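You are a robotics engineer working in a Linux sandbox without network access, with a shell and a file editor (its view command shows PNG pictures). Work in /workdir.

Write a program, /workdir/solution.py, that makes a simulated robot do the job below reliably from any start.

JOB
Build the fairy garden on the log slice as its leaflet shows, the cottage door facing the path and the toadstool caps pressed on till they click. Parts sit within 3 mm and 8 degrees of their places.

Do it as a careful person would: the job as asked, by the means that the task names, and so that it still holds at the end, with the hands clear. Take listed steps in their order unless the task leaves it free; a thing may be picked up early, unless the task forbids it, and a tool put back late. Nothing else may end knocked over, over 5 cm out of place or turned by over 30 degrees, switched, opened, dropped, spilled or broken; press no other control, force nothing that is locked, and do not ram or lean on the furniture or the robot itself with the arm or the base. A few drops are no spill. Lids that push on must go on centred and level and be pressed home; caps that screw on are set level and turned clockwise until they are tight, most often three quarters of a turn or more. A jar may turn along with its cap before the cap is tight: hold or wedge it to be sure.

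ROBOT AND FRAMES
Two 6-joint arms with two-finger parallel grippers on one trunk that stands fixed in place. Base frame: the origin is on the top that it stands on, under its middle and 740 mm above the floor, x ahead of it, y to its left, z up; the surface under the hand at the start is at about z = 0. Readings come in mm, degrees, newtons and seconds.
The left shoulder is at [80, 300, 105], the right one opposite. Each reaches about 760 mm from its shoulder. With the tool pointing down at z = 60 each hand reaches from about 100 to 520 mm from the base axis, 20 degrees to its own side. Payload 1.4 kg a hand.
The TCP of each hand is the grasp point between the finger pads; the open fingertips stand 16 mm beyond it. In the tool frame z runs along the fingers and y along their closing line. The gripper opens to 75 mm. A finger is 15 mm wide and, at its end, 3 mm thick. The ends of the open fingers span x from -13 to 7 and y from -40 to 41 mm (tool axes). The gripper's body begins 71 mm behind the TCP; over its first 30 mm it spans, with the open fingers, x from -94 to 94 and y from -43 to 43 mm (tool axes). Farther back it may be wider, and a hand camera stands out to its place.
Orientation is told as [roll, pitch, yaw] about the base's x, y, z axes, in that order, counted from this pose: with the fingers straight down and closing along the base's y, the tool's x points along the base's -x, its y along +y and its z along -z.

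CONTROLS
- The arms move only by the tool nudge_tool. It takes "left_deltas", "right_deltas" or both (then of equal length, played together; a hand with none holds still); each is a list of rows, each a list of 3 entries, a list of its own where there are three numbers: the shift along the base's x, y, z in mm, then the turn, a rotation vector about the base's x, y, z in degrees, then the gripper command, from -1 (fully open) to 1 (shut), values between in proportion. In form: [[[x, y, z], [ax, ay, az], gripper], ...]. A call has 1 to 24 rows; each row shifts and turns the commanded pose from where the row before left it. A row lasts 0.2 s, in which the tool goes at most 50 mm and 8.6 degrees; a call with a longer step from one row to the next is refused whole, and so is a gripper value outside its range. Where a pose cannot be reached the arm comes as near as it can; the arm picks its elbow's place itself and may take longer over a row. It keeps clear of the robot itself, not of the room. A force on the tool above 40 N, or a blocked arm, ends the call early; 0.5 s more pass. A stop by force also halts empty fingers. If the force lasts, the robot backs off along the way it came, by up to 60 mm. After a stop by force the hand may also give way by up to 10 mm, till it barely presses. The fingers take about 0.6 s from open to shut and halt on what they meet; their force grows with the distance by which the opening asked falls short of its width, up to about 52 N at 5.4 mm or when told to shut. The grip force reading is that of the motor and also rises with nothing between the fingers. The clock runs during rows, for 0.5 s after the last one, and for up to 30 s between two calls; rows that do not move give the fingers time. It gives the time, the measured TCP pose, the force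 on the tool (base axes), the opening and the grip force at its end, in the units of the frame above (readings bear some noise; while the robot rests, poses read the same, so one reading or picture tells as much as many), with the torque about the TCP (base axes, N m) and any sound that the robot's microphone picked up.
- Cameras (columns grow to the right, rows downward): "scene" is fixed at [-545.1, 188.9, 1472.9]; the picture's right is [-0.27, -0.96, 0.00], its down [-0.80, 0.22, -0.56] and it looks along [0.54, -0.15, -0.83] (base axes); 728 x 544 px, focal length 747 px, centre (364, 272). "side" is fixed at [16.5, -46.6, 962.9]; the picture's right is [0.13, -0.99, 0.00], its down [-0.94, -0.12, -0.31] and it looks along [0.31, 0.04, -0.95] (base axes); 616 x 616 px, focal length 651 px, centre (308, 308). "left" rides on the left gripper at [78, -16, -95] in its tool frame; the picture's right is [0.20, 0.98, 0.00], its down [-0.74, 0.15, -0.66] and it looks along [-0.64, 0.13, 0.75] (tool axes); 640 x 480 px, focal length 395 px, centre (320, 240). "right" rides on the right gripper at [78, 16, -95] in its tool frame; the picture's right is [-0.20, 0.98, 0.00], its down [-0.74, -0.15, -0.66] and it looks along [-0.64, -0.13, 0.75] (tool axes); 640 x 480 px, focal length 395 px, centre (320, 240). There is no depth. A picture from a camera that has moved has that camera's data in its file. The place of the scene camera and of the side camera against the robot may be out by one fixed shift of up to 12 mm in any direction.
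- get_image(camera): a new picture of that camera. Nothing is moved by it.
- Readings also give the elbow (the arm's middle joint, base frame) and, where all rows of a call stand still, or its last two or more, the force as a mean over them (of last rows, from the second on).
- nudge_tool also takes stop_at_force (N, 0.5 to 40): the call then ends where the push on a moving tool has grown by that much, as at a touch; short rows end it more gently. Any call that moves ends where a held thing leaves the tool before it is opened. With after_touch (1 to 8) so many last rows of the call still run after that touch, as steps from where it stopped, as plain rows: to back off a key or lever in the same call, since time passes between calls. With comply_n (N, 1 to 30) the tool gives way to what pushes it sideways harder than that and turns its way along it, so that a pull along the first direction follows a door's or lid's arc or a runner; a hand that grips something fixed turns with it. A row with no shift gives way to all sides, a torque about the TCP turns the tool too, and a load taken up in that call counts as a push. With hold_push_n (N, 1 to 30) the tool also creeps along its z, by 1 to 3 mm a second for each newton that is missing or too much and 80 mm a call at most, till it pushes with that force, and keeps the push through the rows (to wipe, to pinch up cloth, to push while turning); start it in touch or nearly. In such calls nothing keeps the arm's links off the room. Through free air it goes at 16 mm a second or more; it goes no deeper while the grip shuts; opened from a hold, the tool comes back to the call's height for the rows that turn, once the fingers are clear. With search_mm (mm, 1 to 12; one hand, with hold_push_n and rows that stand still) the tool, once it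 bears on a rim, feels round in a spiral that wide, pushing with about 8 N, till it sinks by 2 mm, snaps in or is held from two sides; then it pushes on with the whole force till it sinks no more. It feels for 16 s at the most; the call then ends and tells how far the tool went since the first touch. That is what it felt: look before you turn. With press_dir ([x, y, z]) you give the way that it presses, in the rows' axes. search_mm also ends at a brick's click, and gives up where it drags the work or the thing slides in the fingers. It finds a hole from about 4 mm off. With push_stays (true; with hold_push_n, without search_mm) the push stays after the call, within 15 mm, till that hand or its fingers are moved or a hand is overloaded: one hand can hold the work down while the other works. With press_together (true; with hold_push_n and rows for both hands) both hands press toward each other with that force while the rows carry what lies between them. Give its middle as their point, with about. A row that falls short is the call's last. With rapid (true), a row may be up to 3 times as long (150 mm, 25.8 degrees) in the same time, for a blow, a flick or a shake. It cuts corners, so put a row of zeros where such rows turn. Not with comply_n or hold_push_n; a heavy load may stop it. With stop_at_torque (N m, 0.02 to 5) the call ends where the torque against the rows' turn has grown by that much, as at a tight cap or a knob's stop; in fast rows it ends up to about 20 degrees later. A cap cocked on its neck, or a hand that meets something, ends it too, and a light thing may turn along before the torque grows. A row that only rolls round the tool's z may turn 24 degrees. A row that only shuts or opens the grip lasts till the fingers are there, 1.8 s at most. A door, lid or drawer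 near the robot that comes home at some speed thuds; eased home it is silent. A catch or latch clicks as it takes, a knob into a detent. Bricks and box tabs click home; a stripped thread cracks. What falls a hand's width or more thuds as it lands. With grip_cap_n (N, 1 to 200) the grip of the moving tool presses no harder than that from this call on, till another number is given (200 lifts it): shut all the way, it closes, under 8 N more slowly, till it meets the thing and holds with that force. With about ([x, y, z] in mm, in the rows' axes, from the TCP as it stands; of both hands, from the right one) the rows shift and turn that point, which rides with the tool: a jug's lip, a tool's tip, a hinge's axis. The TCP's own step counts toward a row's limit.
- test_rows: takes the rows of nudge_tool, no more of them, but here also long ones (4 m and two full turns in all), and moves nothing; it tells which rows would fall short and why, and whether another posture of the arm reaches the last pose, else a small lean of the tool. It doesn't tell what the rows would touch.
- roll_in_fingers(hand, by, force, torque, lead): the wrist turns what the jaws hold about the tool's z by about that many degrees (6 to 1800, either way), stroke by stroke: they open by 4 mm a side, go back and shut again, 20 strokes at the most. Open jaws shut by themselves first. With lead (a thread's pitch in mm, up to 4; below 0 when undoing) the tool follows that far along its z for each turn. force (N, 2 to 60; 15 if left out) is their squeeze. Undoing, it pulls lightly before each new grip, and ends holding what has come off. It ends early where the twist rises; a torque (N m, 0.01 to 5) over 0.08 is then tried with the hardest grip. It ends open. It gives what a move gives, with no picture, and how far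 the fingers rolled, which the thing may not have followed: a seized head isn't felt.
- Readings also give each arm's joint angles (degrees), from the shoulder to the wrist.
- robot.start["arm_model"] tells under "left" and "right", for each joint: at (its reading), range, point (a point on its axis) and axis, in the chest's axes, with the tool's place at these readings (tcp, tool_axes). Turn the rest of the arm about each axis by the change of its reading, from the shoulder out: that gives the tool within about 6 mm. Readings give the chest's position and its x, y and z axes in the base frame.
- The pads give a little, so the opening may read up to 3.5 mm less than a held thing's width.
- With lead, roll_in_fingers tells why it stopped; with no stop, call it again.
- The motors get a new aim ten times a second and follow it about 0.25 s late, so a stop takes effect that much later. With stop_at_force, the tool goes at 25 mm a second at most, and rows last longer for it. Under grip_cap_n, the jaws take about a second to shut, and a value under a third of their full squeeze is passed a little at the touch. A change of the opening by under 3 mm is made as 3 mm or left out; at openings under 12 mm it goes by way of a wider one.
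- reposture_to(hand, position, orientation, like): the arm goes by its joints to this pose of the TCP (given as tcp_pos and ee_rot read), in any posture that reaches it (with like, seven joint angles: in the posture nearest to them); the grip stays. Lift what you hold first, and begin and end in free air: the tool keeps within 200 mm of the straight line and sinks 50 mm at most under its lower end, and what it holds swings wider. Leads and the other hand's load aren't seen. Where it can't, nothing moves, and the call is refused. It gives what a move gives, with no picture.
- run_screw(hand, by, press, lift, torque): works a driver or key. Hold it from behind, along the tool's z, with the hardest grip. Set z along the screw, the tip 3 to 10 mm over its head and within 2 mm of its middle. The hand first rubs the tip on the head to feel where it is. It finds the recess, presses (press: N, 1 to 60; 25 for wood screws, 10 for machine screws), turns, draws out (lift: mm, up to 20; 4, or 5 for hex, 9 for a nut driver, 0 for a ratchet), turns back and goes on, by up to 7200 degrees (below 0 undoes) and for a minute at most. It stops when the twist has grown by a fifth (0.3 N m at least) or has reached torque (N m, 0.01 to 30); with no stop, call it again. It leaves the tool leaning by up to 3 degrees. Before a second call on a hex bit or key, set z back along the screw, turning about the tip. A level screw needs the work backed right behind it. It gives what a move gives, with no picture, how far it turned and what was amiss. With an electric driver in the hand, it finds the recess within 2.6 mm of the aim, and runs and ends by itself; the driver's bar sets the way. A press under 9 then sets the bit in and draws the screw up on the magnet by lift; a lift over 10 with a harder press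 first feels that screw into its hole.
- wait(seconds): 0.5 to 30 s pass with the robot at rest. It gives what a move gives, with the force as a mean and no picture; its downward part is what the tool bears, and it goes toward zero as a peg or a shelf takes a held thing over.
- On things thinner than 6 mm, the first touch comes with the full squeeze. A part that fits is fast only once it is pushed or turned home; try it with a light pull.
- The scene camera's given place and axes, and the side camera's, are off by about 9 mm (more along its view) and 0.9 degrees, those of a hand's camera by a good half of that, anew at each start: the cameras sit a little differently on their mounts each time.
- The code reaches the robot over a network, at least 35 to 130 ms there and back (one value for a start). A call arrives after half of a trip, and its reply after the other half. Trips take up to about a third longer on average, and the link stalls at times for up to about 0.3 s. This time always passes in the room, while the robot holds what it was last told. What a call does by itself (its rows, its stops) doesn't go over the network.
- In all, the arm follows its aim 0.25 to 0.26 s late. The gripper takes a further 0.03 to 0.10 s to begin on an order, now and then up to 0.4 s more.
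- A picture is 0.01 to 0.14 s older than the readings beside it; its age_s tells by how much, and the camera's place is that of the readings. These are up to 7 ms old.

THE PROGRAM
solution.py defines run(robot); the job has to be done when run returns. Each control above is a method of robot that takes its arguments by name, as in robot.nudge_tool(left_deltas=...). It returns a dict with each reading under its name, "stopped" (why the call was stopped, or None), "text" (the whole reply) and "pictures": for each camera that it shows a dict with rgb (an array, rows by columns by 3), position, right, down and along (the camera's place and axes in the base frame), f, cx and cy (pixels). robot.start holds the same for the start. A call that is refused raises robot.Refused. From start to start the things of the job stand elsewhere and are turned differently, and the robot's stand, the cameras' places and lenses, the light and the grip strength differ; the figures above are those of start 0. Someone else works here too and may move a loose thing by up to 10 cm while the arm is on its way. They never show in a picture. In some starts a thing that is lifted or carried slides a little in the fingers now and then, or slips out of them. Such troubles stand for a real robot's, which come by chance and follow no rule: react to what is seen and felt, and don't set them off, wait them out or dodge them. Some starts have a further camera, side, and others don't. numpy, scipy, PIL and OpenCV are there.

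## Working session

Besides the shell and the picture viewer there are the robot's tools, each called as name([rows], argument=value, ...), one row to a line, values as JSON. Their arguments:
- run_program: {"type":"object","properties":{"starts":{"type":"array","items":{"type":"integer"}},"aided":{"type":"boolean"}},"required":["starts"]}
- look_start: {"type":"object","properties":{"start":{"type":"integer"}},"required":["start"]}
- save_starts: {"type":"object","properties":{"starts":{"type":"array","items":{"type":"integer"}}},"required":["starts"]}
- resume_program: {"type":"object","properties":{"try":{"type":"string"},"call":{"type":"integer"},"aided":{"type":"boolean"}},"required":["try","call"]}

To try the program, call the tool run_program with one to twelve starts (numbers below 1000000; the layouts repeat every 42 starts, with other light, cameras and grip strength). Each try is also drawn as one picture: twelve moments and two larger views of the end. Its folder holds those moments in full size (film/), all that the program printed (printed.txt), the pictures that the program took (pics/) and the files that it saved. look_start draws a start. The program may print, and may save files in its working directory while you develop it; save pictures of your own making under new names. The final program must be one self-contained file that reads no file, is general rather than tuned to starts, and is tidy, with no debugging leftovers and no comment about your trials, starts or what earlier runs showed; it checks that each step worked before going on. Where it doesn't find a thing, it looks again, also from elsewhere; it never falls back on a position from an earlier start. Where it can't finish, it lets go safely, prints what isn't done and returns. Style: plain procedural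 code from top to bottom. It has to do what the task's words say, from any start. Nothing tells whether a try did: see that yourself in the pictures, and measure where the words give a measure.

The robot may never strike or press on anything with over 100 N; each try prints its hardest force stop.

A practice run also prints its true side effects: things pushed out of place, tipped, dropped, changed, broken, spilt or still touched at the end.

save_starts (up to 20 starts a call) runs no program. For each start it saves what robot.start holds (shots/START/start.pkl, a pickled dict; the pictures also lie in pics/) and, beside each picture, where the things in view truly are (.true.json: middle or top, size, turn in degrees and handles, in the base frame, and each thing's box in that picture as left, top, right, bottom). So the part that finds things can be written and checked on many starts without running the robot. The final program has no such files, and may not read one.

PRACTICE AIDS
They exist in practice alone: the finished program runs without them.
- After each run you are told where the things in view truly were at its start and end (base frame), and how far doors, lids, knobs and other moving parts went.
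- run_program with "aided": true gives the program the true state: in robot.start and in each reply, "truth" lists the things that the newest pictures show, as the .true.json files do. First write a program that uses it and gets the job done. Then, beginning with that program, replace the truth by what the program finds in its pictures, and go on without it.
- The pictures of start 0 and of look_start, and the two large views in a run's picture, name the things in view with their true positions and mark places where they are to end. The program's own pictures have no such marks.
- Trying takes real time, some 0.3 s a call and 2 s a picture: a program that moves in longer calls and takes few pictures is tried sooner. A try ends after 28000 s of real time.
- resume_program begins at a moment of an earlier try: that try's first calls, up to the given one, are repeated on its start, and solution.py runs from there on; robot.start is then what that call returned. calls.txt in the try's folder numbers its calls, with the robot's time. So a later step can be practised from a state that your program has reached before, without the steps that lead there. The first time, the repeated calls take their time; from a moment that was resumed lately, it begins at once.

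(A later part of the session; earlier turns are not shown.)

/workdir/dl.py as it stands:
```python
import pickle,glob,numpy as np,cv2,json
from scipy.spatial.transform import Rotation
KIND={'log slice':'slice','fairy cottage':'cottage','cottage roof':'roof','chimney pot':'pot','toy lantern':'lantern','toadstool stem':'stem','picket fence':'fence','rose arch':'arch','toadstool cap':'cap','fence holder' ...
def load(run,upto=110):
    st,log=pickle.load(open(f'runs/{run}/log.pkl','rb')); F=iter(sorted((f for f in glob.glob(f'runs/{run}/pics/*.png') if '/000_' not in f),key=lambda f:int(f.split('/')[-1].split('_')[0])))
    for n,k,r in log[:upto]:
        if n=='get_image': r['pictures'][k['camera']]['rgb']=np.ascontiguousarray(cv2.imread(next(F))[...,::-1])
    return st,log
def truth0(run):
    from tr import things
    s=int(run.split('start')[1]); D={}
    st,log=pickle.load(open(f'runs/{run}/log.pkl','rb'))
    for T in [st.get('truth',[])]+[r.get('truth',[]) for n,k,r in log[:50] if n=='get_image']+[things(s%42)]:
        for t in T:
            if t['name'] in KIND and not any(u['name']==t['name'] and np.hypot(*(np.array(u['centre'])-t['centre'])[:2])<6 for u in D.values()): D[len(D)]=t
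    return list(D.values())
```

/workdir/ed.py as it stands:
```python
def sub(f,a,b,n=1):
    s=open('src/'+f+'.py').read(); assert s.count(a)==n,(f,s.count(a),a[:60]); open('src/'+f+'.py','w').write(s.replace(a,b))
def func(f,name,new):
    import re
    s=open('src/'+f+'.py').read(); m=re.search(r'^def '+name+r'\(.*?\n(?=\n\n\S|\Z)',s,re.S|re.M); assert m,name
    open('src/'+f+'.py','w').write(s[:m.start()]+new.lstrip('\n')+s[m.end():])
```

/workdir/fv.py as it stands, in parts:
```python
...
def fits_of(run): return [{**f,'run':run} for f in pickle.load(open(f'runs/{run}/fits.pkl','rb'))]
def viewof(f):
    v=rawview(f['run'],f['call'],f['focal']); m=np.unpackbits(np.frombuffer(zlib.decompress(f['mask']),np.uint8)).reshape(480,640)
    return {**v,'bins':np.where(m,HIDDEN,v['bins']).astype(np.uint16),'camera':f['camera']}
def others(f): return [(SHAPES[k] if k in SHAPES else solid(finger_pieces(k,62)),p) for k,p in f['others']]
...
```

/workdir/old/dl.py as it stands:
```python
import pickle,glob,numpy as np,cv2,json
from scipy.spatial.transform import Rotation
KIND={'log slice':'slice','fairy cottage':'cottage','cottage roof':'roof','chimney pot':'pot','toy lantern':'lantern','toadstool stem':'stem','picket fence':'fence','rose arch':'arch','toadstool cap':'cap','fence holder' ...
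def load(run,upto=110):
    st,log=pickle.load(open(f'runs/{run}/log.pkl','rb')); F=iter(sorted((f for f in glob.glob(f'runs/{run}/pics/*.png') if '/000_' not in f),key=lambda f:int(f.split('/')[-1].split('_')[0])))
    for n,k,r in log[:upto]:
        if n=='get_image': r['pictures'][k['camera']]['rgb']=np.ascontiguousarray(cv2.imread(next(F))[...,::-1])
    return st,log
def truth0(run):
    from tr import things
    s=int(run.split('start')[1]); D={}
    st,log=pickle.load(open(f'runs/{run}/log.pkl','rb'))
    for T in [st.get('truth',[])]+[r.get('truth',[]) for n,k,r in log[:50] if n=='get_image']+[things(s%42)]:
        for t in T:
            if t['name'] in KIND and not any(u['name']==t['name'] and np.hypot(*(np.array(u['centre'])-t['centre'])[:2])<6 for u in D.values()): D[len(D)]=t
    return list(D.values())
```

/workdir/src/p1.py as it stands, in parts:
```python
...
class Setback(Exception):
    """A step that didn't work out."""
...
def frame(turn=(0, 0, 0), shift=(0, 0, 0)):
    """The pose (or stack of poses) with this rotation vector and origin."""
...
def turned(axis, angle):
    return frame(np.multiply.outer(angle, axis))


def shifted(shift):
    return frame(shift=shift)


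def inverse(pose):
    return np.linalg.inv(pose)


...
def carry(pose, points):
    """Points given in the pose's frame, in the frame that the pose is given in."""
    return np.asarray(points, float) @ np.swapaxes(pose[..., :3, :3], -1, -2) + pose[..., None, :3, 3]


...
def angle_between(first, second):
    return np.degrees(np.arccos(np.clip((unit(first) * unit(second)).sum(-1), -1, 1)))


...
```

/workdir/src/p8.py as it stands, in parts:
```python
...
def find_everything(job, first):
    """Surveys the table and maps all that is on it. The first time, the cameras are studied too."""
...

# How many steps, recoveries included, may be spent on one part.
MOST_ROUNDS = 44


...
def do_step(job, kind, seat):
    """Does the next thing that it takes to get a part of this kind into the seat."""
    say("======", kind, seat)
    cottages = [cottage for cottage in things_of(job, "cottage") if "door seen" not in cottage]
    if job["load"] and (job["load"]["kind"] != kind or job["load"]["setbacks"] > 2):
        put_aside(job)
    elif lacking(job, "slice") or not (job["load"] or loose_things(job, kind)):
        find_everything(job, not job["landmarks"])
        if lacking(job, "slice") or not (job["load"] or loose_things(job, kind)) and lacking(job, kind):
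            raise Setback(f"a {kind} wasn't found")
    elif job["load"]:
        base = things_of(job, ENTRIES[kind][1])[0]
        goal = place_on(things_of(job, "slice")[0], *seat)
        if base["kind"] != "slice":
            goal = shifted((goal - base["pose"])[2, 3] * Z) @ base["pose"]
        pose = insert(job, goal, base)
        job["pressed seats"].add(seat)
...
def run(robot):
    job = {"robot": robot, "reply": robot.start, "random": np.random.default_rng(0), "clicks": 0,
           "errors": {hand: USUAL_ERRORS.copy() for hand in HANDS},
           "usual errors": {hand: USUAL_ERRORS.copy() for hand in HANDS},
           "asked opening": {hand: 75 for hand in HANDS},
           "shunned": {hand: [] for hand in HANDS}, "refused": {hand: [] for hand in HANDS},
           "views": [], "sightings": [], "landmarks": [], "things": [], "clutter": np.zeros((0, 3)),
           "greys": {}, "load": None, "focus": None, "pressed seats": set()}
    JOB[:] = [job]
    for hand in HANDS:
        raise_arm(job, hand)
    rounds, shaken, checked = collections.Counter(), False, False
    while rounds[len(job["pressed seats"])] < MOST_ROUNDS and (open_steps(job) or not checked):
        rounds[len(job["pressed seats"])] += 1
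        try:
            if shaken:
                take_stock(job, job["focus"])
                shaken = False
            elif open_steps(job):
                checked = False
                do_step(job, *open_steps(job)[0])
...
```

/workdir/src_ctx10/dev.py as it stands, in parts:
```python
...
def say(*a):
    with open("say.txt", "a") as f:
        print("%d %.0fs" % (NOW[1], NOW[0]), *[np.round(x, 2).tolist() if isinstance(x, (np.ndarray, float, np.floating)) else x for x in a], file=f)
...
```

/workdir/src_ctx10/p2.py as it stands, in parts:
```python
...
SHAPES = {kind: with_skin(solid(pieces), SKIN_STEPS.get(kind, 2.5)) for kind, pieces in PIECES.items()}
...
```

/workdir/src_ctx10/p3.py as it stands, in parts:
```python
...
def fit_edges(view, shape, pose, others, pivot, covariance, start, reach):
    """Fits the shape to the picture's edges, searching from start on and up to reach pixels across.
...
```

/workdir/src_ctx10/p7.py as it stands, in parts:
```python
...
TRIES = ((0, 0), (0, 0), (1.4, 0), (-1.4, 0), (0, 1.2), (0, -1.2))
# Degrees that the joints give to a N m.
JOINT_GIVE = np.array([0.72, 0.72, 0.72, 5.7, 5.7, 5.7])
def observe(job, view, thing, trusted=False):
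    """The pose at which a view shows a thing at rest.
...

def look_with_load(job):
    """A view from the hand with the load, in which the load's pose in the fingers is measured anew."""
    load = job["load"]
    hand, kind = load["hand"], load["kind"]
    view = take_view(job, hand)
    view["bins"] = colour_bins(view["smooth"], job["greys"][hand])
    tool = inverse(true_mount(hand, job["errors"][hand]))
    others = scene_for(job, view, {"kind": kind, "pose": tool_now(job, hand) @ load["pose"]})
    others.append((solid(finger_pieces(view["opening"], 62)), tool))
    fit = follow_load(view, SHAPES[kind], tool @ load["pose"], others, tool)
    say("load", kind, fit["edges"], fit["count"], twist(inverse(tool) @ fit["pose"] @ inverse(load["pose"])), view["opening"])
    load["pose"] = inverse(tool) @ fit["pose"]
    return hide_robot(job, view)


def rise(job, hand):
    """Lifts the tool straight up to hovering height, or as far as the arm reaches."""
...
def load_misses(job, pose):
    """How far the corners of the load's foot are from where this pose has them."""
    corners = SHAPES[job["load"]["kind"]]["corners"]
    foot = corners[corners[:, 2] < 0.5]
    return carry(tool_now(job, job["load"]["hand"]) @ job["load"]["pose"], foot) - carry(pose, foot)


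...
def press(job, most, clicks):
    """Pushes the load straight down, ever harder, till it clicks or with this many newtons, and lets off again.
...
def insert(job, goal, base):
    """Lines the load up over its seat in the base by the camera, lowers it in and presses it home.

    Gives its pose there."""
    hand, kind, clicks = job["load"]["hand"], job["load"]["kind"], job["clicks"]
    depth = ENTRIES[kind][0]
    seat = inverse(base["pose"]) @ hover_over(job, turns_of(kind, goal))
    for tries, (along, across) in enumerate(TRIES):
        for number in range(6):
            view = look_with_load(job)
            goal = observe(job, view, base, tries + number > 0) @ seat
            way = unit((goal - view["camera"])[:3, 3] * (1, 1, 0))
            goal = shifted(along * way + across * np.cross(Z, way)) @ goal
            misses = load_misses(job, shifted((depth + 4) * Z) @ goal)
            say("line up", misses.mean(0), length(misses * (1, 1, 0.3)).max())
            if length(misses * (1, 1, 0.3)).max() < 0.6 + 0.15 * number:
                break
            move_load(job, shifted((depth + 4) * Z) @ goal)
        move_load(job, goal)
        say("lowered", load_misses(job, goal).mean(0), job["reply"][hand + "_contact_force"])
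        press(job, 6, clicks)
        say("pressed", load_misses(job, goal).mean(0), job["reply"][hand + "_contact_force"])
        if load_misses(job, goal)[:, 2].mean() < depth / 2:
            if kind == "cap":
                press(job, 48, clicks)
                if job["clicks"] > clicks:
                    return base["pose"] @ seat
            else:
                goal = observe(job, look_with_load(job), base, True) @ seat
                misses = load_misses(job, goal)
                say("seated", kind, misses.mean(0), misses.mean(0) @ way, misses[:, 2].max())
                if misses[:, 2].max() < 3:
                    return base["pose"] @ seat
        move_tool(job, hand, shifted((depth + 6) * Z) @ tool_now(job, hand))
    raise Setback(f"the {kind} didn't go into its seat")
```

View /workdir/v/a.png

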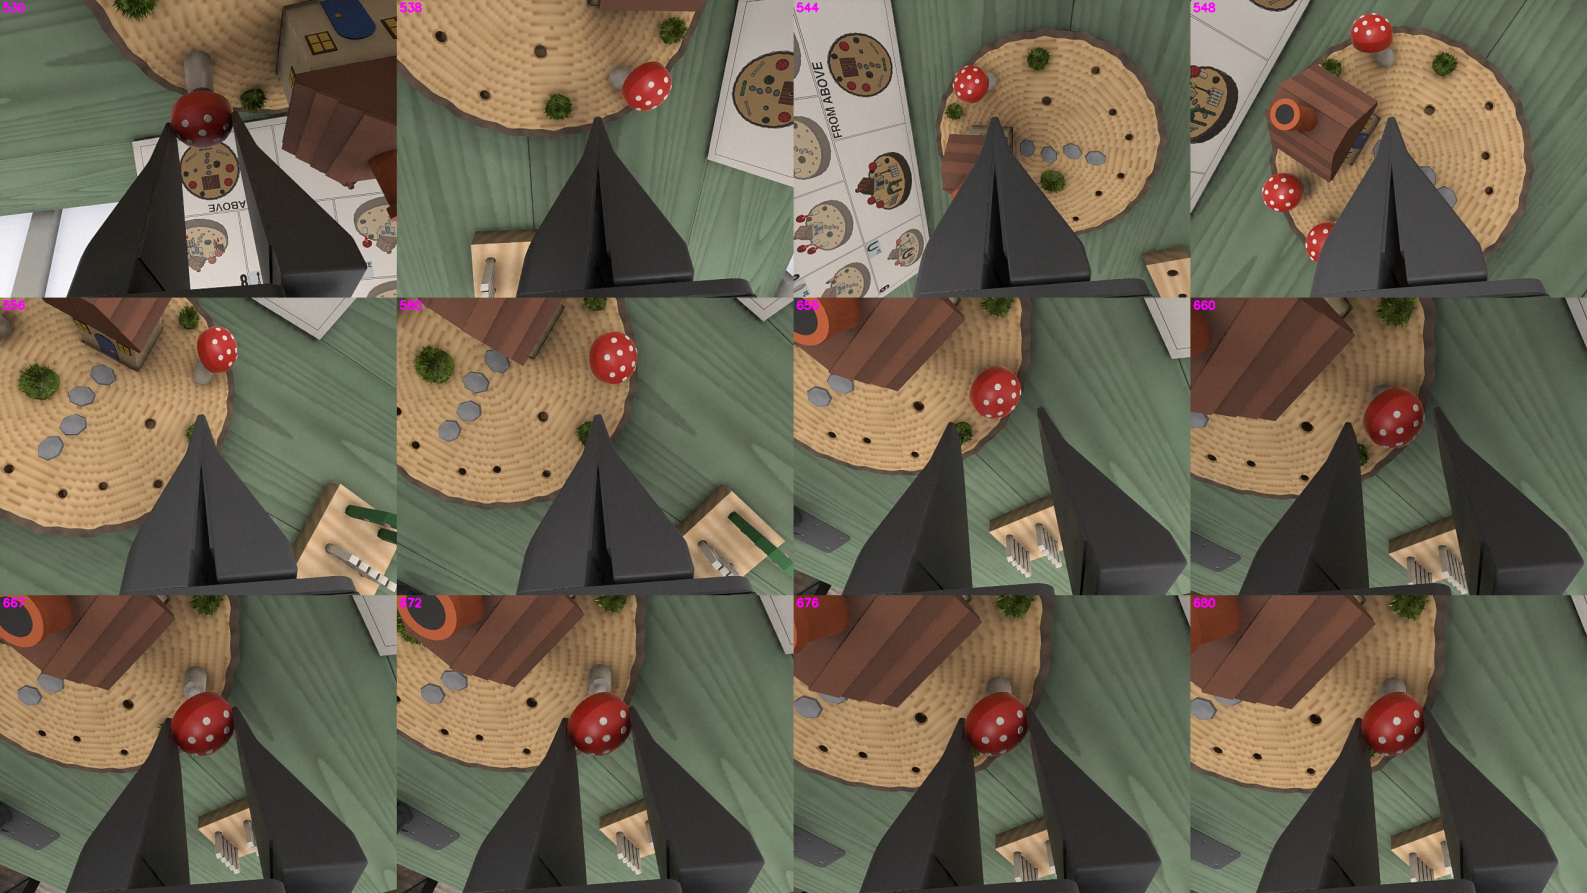

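```bash
cd /workdir; cat > t26.py <<'E'
import glob,re,ast,collections,numpy as np
np.set_printoptions(suppress=True,precision=2,linewidth=200)
P=[];E=collections.defaultdict(list)
for f in sorted(glob.glob('runs/02[0-9]_*/say.txt')+glob.glob('runs/0[3-9]*_*/say.txt')):
    kind=None; L=open(f).read().split('\n')
    for i,l in enumerate(L):
        w=l.split()
        if len(w)<3: continue
        if w[2]=='load': kind=w[3]; E[kind].append((float(w[4]),f[5:-8],w[0]))
        if w[2]=='pressed' and kind=='cap':
            m=ast.literal_eval(l[l.index('['):l.index(']')+1]); snap=any('snap' in x for x in L[i+1:i+10]); n=[x for x in L[i+1:i+10] if ' press ' in x]
            P.append((*m,snap,len(n),f[5:-8],w[0]))
A=np.array([p[:5] for p in P],float); ok=A[:,3]==1
print(len(A),ok.sum()); print(np.percentile(np.c_[np.hypot(A[ok,0],A[ok,1]),A[ok,2],A[ok,4]],[0,1,5,50,95,99,100],axis=0).T)
for p in P:
    if not p[3]: print(p)
for k,v in E.items(): print(k,len(v),np.percentile([x[0] for x in v],[0,1,5,25,50]),sorted(v)[:5])
E
python t26.py
```

```text
101 96
[[0.09 0.1  0.23 0.9  1.81 2.13 2.45]
 [0.01 0.12 0.48 1.78 2.72 2.87 3.75]
 [2.   2.   3.   3.   3.   3.   3.  ]]
(0.2, -1.61, 4.11, False, 0, '021_start26', '446')
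(1.48, 2.69, 8.51, False, 0, '021_start40', '403')
(1.42, 0.82, 8.62, False, 0, '022_start420018', '488')
(1.26, 3.22, 8.55, False, 0, '022_start420019', '449')
(2.53, -1.71, -3.1, False, 1, '026_start840002', '684')
cottage 202 [0.47 0.5  0.53 0.56 0.62] [(0.47, '021_start51', '116'), (0.49, '021_start51', '105'), (0.5, '021_start51', '102'), (0.5, '021_start51', '111'), (0.51, '021_start51', '108')]
roof 250 [0.41 0.43 0.48 0.73 0.78] [(0.41, '026_start840001', '187'), (0.41, '026_start840001', '191'), (0.43, '026_start840001', '175'), (0.43, '026_start840007', '153'), (0.44, '026_start840001', '163')]
pot 209 [0.61 0.64 0.67 0.74 0.8 ] [(0.61, '022_start420015', '1218'), (0.63, '022_start420015', '1212'), (0.64, '022_start420018', '177'), (0.65, '021_start83', '183'), (0.65, '022_start420015', '1225')]
stem 634 [0.52 0.57 0.61 0.66 0.71] [(0.52, '026_start840001', '336'), (0.55, '021_start51', '298'), (0.55, '021_start83', '301'), (0.55, '026_start420012', '285'), (0.56, '021_start26', '271')]
cap 504 [0.46 0.6  0.66 0.75 0.8 ] [(0.46, '026_start840002', '672'), (0.46, '026_start840002', '680'), (0.46, '026_start840002', '729'), (0.51, '026_start840002', '676'), (0.55, '026_start840002', '667')]
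lantern 185 [0.8  0.81 0.83 0.87 0.88] [(0.8, '026_start840000', '592'), (0.81, '022_start420015', '1502'), (0.81, '026_start840000', '588'), (0.82, '022_start420015', '1499'), (0.82, '026_start840000', '596')]
fence 346 [0.5  0.51 0.56 0.66 0.73] [(0.5, '021_start51', '491'), (0.51, '021_start51', '526'), (0.51, '021_start83', '548'), (0.51, '026_start420004', '670'), (0.51, '026_start420004', '675')]
arch 195 [0.63 0.67 0.71 0.77 0.8 ] [(0.63, '026_start420021', '650'), (0.65, '026_start420021', '643'), (0.67, '022_start420019', '666'), (0.67, '022_start420019', '669'), (0.69, '022_start420019', '672')]
```

```bash
cd /workdir; cat > t27.py <<'E'
from fv import *
import off2; off2.VERB=False
def tries(f):
    view,shape,pose,oth,tool=viewof(f),SHAPES[f['kind']],f['pose'],others(f),f['pivot']
    out=[]
    for tip in (-18,0,18):
      for spread in ([1,4,1,4,1,4],[4,4,1,4,1,4])[1:]:
        mid=shifted(carry(inverse(tool)@pose,[shape['middle']])[0])
        start=tool@mid@frame(tip*X)@inverse(tool@mid)@pose
        fit=fit_edges(view,shape,start,oth,tool@mid,np.diag(spread)**2.,start,8)
        out.append((round(fit['edges'],2),round(float(90-angle_between((inverse(tool)@fit['pose'])[:3,2],Y))),fit))
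    return out
for run in sys.argv[1:]:
    F=[f for f in fits_of(run) if f['kind']=='cap' and f['cov'] is None]
    for f in F: 
        T=tries(f); print(run,f['call'],round(f['fit']['edges'],2),[t[:2] for t in T])
E
python t27.py 026_start840002 026_start840001
```

```text
026_start840002 421 0.85 [(np.float64(0.82), -2), (np.float64(0.85), -1), (np.float64(0.84), 0)]
026_start840002 425 0.89 [(np.float64(0.85), -1), (np.float64(0.9), 0), (np.float64(0.89), 1)]
026_start840002 430 0.83 [(np.float64(0.85), -3), (np.float64(0.89), -1), (np.float64(0.87), 0)]
026_start840002 434 0.82 [(np.float64(0.87), -3), (np.float64(0.86), -2), (np.float64(0.85), 0)]
026_start840002 438 0.82 [(np.float64(0.88), -3), (np.float64(0.86), -2), (np.float64(0.85), 0)]
026_start840002 467 0.84 [(np.float64(0.85), -1), (np.float64(0.85), 0), (np.float64(0.84), 2)]
026_start840002 471 0.84 [(np.float64(0.85), 0), (np.float64(0.84), 1), (np.float64(0.85), 3)]
026_start840002 475 0.63 [(np.float64(0.67), -4), (np.float64(0.71), 3), (np.float64(0.68), 7)]
026_start840002 479 0.65 [(np.float64(0.61), -9), (np.float64(0.7), 3), (np.float64(0.48), 15)]
026_start840002 510 0.92 [(np.float64(0.92), -2), (np.float64(0.93), -1), (np.float64(0.93), 0)]
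026_start840002 518 0.81 [(np.float64(0.85), -3), (np.float64(0.86), -2), (np.float64(0.84), -1)]
026_start840002 522 0.79 [(np.float64(0.67), -6), (np.float64(0.74), -1), (np.float64(0.74), 1)]
026_start840002 526 0.76 [(np.float64(0.65), -4), (np.float64(0.69), -1), (np.float64(0.65), 2)]
026_start840002 530 0.77 [(np.float64(0.69), -6), (np.float64(0.77), -1), (np.float64(0.73), 2)]
026_start840002 667 0.55 [(np.float64(0.48), -14), (np.float64(0.39), -5), (np.float64(0.85), 28)]
026_start840002 672 0.46 [(np.float64(0.47), -13), (np.float64(0.49), -3), (np.float64(0.82), 29)]
026_start840002 676 0.51 [(np.float64(0.51), -15), (np.float64(0.47), -4), (np.float64(0.85), 30)]
026_start840002 680 0.46 [(np.float64(0.52), -16), (np.float64(0.46), -3), (np.float64(0.83), 30)]
026_start840002 729 0.46 [(np.float64(0.23), -15), (np.float64(0.27), 0), (np.float64(0.24), 16)]
026_start840001 411 0.82 [(np.float64(0.81), -2), (np.float64(0.82), 0), (np.float64(0.81), 1)]
026_start840001 418 0.69 [(np.float64(0.73), -3), (np.float64(0.69), -1), (np.float64(0.69), 3)]
026_start840001 422 0.6 [(np.float64(0.61), -5), (np.float64(0.6), 1), (np.float64(0.59), 11)]
026_start840001 426 0.61 [(np.float64(0.51), -11), (np.float64(0.63), 1), (np.float64(0.61), 11)]
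026_start840001 430 0.68 [(np.float64(0.69), -3), (np.float64(0.69), 0), (np.float64(0.65), 7)]
026_start840001 459 0.79 [(np.float64(0.78), -3), (np.float64(0.81), -1), (np.float64(0.79), 3)]
026_start840001 463 0.67 [(np.float64(0.7), 0), (np.float64(0.72), 2), (np.float64(0.69), 6)]
026_start840001 467 0.65 [(np.float64(0.73), -4), (np.float64(0.72), 3), (np.float64(0.72), 5)]
026_start840001 471 0.73 [(np.float64(0.67), -4), (np.float64(0.76), 1), (np.float64(0.76), 4)]
026_start840001 475 0.72 [(np.float64(0.66), -3), (np.float64(0.77), 2), (np.float64(0.74), 5)]
026_start840001 479 0.62 [(np.float64(0.63), -3), (np.float64(0.67), 2), (np.float64(0.47), 15)]
026_start840001 508 0.63 [(np.float64(0.6), -5), (np.float64(0.72), 4), (np.float64(0.73), 6)]
026_start840001 514 0.67 [(np.float64(0.69), 4), (np.float64(0.73), 5), (np.float64(0.73), 6)]
026_start840001 518 0.7 [(np.float64(0.71), 1), (np.float64(0.7), 5), (np.float64(0.67), 7)]
026_start840001 522 0.63 [(np.float64(0.72), 2), (np.float64(0.69), 4), (np.float64(0.7), 9)]
026_start840001 526 0.67 [(np.float64(0.71), 1), (np.float64(0.74), 3), (np.float64(0.69), 8)]
026_start840001 530 0.66 [(np.float64(0.71), 1), (np.float64(0.7), 3), (np.float64(0.6), 7)]
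```

```bash
cd /workdir; python - <<'E'
from ed import *
sub('p7','''def look_with_load(job):''','''def is_cocked(view, fit, others, tool):
    """Whether the edges of a cap in the fingers fit clearly better with it tipped toward one of them."""
    pivot, covariance = tool @ shifted(9 * Z), np.diag([4.0, 4, 1, 4, 1, 4]) ** 2
    starts = pivot @ turned(X, (-20, 20)) @ inverse(pivot) @ fit["pose"]
    tipped = [fit_edges(view, SHAPES["cap"], start, others, pivot, covariance, start, 8) for start in starts]
    return any(other["edges"] > fit["edges"] + 0.15 and abs(other["pose"][:3, 2] @ tool[:3, 1]) > 0.2
               for other in tipped)


def look_with_load(job):''')
sub('p7','''    load["pose"] = inverse(tool) @ fit["pose"]
''','''    load["pose"] = inverse(tool) @ fit["pose"]
    if kind == "cap" and is_cocked(view, fit, others, tool):
        say("COCKED")
        load["setbacks"] = MOST_SETBACKS
''')
sub('p7','''# Degrees that the joints give''','''# After so many setbacks with a load, it is set down and gripped anew.
MOST_SETBACKS = 3
# Degrees that the joints give''')
sub('p7','''            view = look_with_load(job)
            goal = observe''','''            view = look_with_load(job)
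            if job["load"]["setbacks"] >= MOST_SETBACKS:
                raise Setback(f"the {kind} sits askew in the fingers")
            goal = observe''')
sub('p7','''        if load_misses(job, goal)[:, 2].mean() < depth / 2:
            if kind == "cap":
                press(job, 48, clicks)
                if job["clicks"] > clicks:
                    return base["pose"] @ seat
            else:
                goal = observe(job, look_with_load(job), base, True) @ seat
                misses = load_misses(job, goal)
                say("seated", kind, misses.mean(0), misses.mean(0) @ way, misses[:, 2].max())
                if misses[:, 2].max() < 3:
                    return base["pose"] @ seat
''','''        height = load_misses(job, goal)[:, 2].mean()
        if kind == "cap" and -2 < height < depth / 2:
            press(job, 48, clicks)
        if kind == "cap" and job["clicks"] > clicks:
            return base["pose"] @ seat
        if kind != "cap" and height < depth / 2:
            goal = observe(job, look_with_load(job), base, True) @ seat
            say("seated", kind, load_misses(job, goal).mean(0), load_misses(job, goal)[:, 2].max())
            if load_misses(job, goal)[:, 2].max() < 3:
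                return base["pose"] @ seat
''')
sub('p8','''job["load"]["setbacks"] > 2):''','''job["load"]["setbacks"] >= MOST_SETBACKS):''')
sub('p8','''        find_everything(job, not job["landmarks"])
''','''        job["surveys"] += 1
        if job["surveys"] > MOST_SURVEYS: 
            raise Setback("")
        find_everything(job, not job["landmarks"])
''') if 0 else None
sub('p8','''# How many steps, recoveries included, may be spent on one part.
MOST_ROUNDS = 44
''','''# How many steps, recoveries included, may be spent on one part, and for how many a survey of the table counts.
MOST_ROUNDS = 48
SURVEY_ROUNDS = 8
''')
sub('p8','''        find_everything(job, not job["landmarks"])
''','''        job["rounds"][len(job["pressed seats"])] += SURVEY_ROUNDS
        find_everything(job, not job["landmarks"])
''')
sub('p8','''"focus": None, "pressed seats": set()}''','''"focus": None, "pressed seats": set(), "rounds": collections.Counter()}''')
sub('p8','''    rounds, shaken, checked = collections.Counter(), False, False
''','''    rounds, shaken, checked = job["rounds"], False, False
''')
sub('p8','MOST_ROUNDS = 48','MOST_ROUNDS = 52')
E
./build.sh; cat build.sh final.sh st.py slips.py; cat > t27.py <<'E'
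from fv import *
import off2; off2.VERB=False
for run in sys.argv[1:]:
    F=[f for f in fits_of(run) if f['kind']=='cap' and f['cov'] is None]
    print(run,len(F),[f['call'] for f in F if is_cocked(viewof(f),f['fit'],others(f),f['pivot'])],flush=True)
E
python t27.py $(ls -d runs/02[26]_* | sed 's/runs.//' | grep -v '022_start420004\|022_start420021')
```

```text
1958 ../solution.py
#!/bin/bash
cd /workdir/src; cat p1.py p1b.py p2.py p3.py p4.py p5.py p6.py p7.py p8.py dev.py > ../solution.py; python -m py_compile ../solution.py && wc -l ../solution.py
#!/bin/bash
cd /workdir/src; cat p1.py p1b.py p2.py p3.py p4.py p5.py p6.py p7.py p8.py | grep -v -E '^\s*(if .*: )?say\(|JOB\[' > ../final.py; python -m py_compile ../final.py && wc -l ../final.py; grep -n "say\|JOB" ../final.py; awk 'length>120{print FILENAME":"NR": "length}' ../final.py
"""Summary of the tries of a run: st.py 015"""
import sys,glob,re
for d in sorted(glob.glob(f'runs/{sys.argv[1]}_start*'),key=lambda d:int(d.split('start')[1])):
    L=open(d+'/say.txt').read().split('\n'); n=lambda w:sum(w in l for l in L)
    print(d[5:],L[-2],'| lowered',n(' lowered'),'seated',n(' seated'),'lineups',n('line up'),'relays',sum(' plan ' in l and l.endswith('False') for l in L),'veto',n(' veto'),'heard',[l.split(' ',2)[0]+l.split(':')[1] for l in L if ' heard' in l and 'snap' not in l])
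    for l in L:
        if 'SETBACK' in l or 'Error' in l: print('     ',l[:170])
from off2 import *
for d in sorted(glob.glob('runs/01[5-9]_start*')+glob.glob('runs/02*_start*')):
    if not os.path.exists(d+'/log.pkl'): continue
    st,log=pickle.load(open(d+'/log.pkl','rb')); L=open(d+'/say.txt').read().split('\n')
    for n,l in enumerate(L):
        if 'slipped out' in l:
            i=int(l.split()[0]); kind=l.split()[4]
            r=next(e[2] for e in log[i-1::-1] if isinstance(e[2],dict) and 'left_grip_width' in e[2])
            h=min(HANDS,key=lambda h:r[h+'_grip_width'])
            old=[u['centre'] for e in log[max(0,i-150):i-3] if isinstance(e[2],dict) for u in e[2].get('truth',[]) or [] if KIND.get(u['name'])==kind]
            seen={}
            for e in log[i:i+25]:
                if isinstance(e[2],dict):
                    for u in e[2].get('truth',[]) or []:
                        if KIND.get(u['name'])==kind and all(length(np.subtract(u['centre'],o))>3 for o in old): seen[tuple(np.round(np.array(u['centre'])/8))]=(u['centre'],u.get('tilt'))
            print(d[5:],i,kind,r[h+'_tcp_pos'],list(seen.values())[:3])
022_start420003 15 []
022_start420008 19 []
022_start420012 0 []
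022_start420013 15 []
022_start420015 13 []
022_start420016 16 []
022_start420018 16 []
022_start420019 17 []
022_start420027 14 []
022_start420035 15 []
026_start420004 18 []
026_start420012 17 []
026_start420021 14 []
026_start700040 9 []
026_start840000 17 []
026_start840001 17 []
026_start840002 19 [667, 676, 680]
026_start840005 12 []
026_start840006 18 []
026_start840007 18 []
026_start840013 15 []
026_start840015 20 []
```

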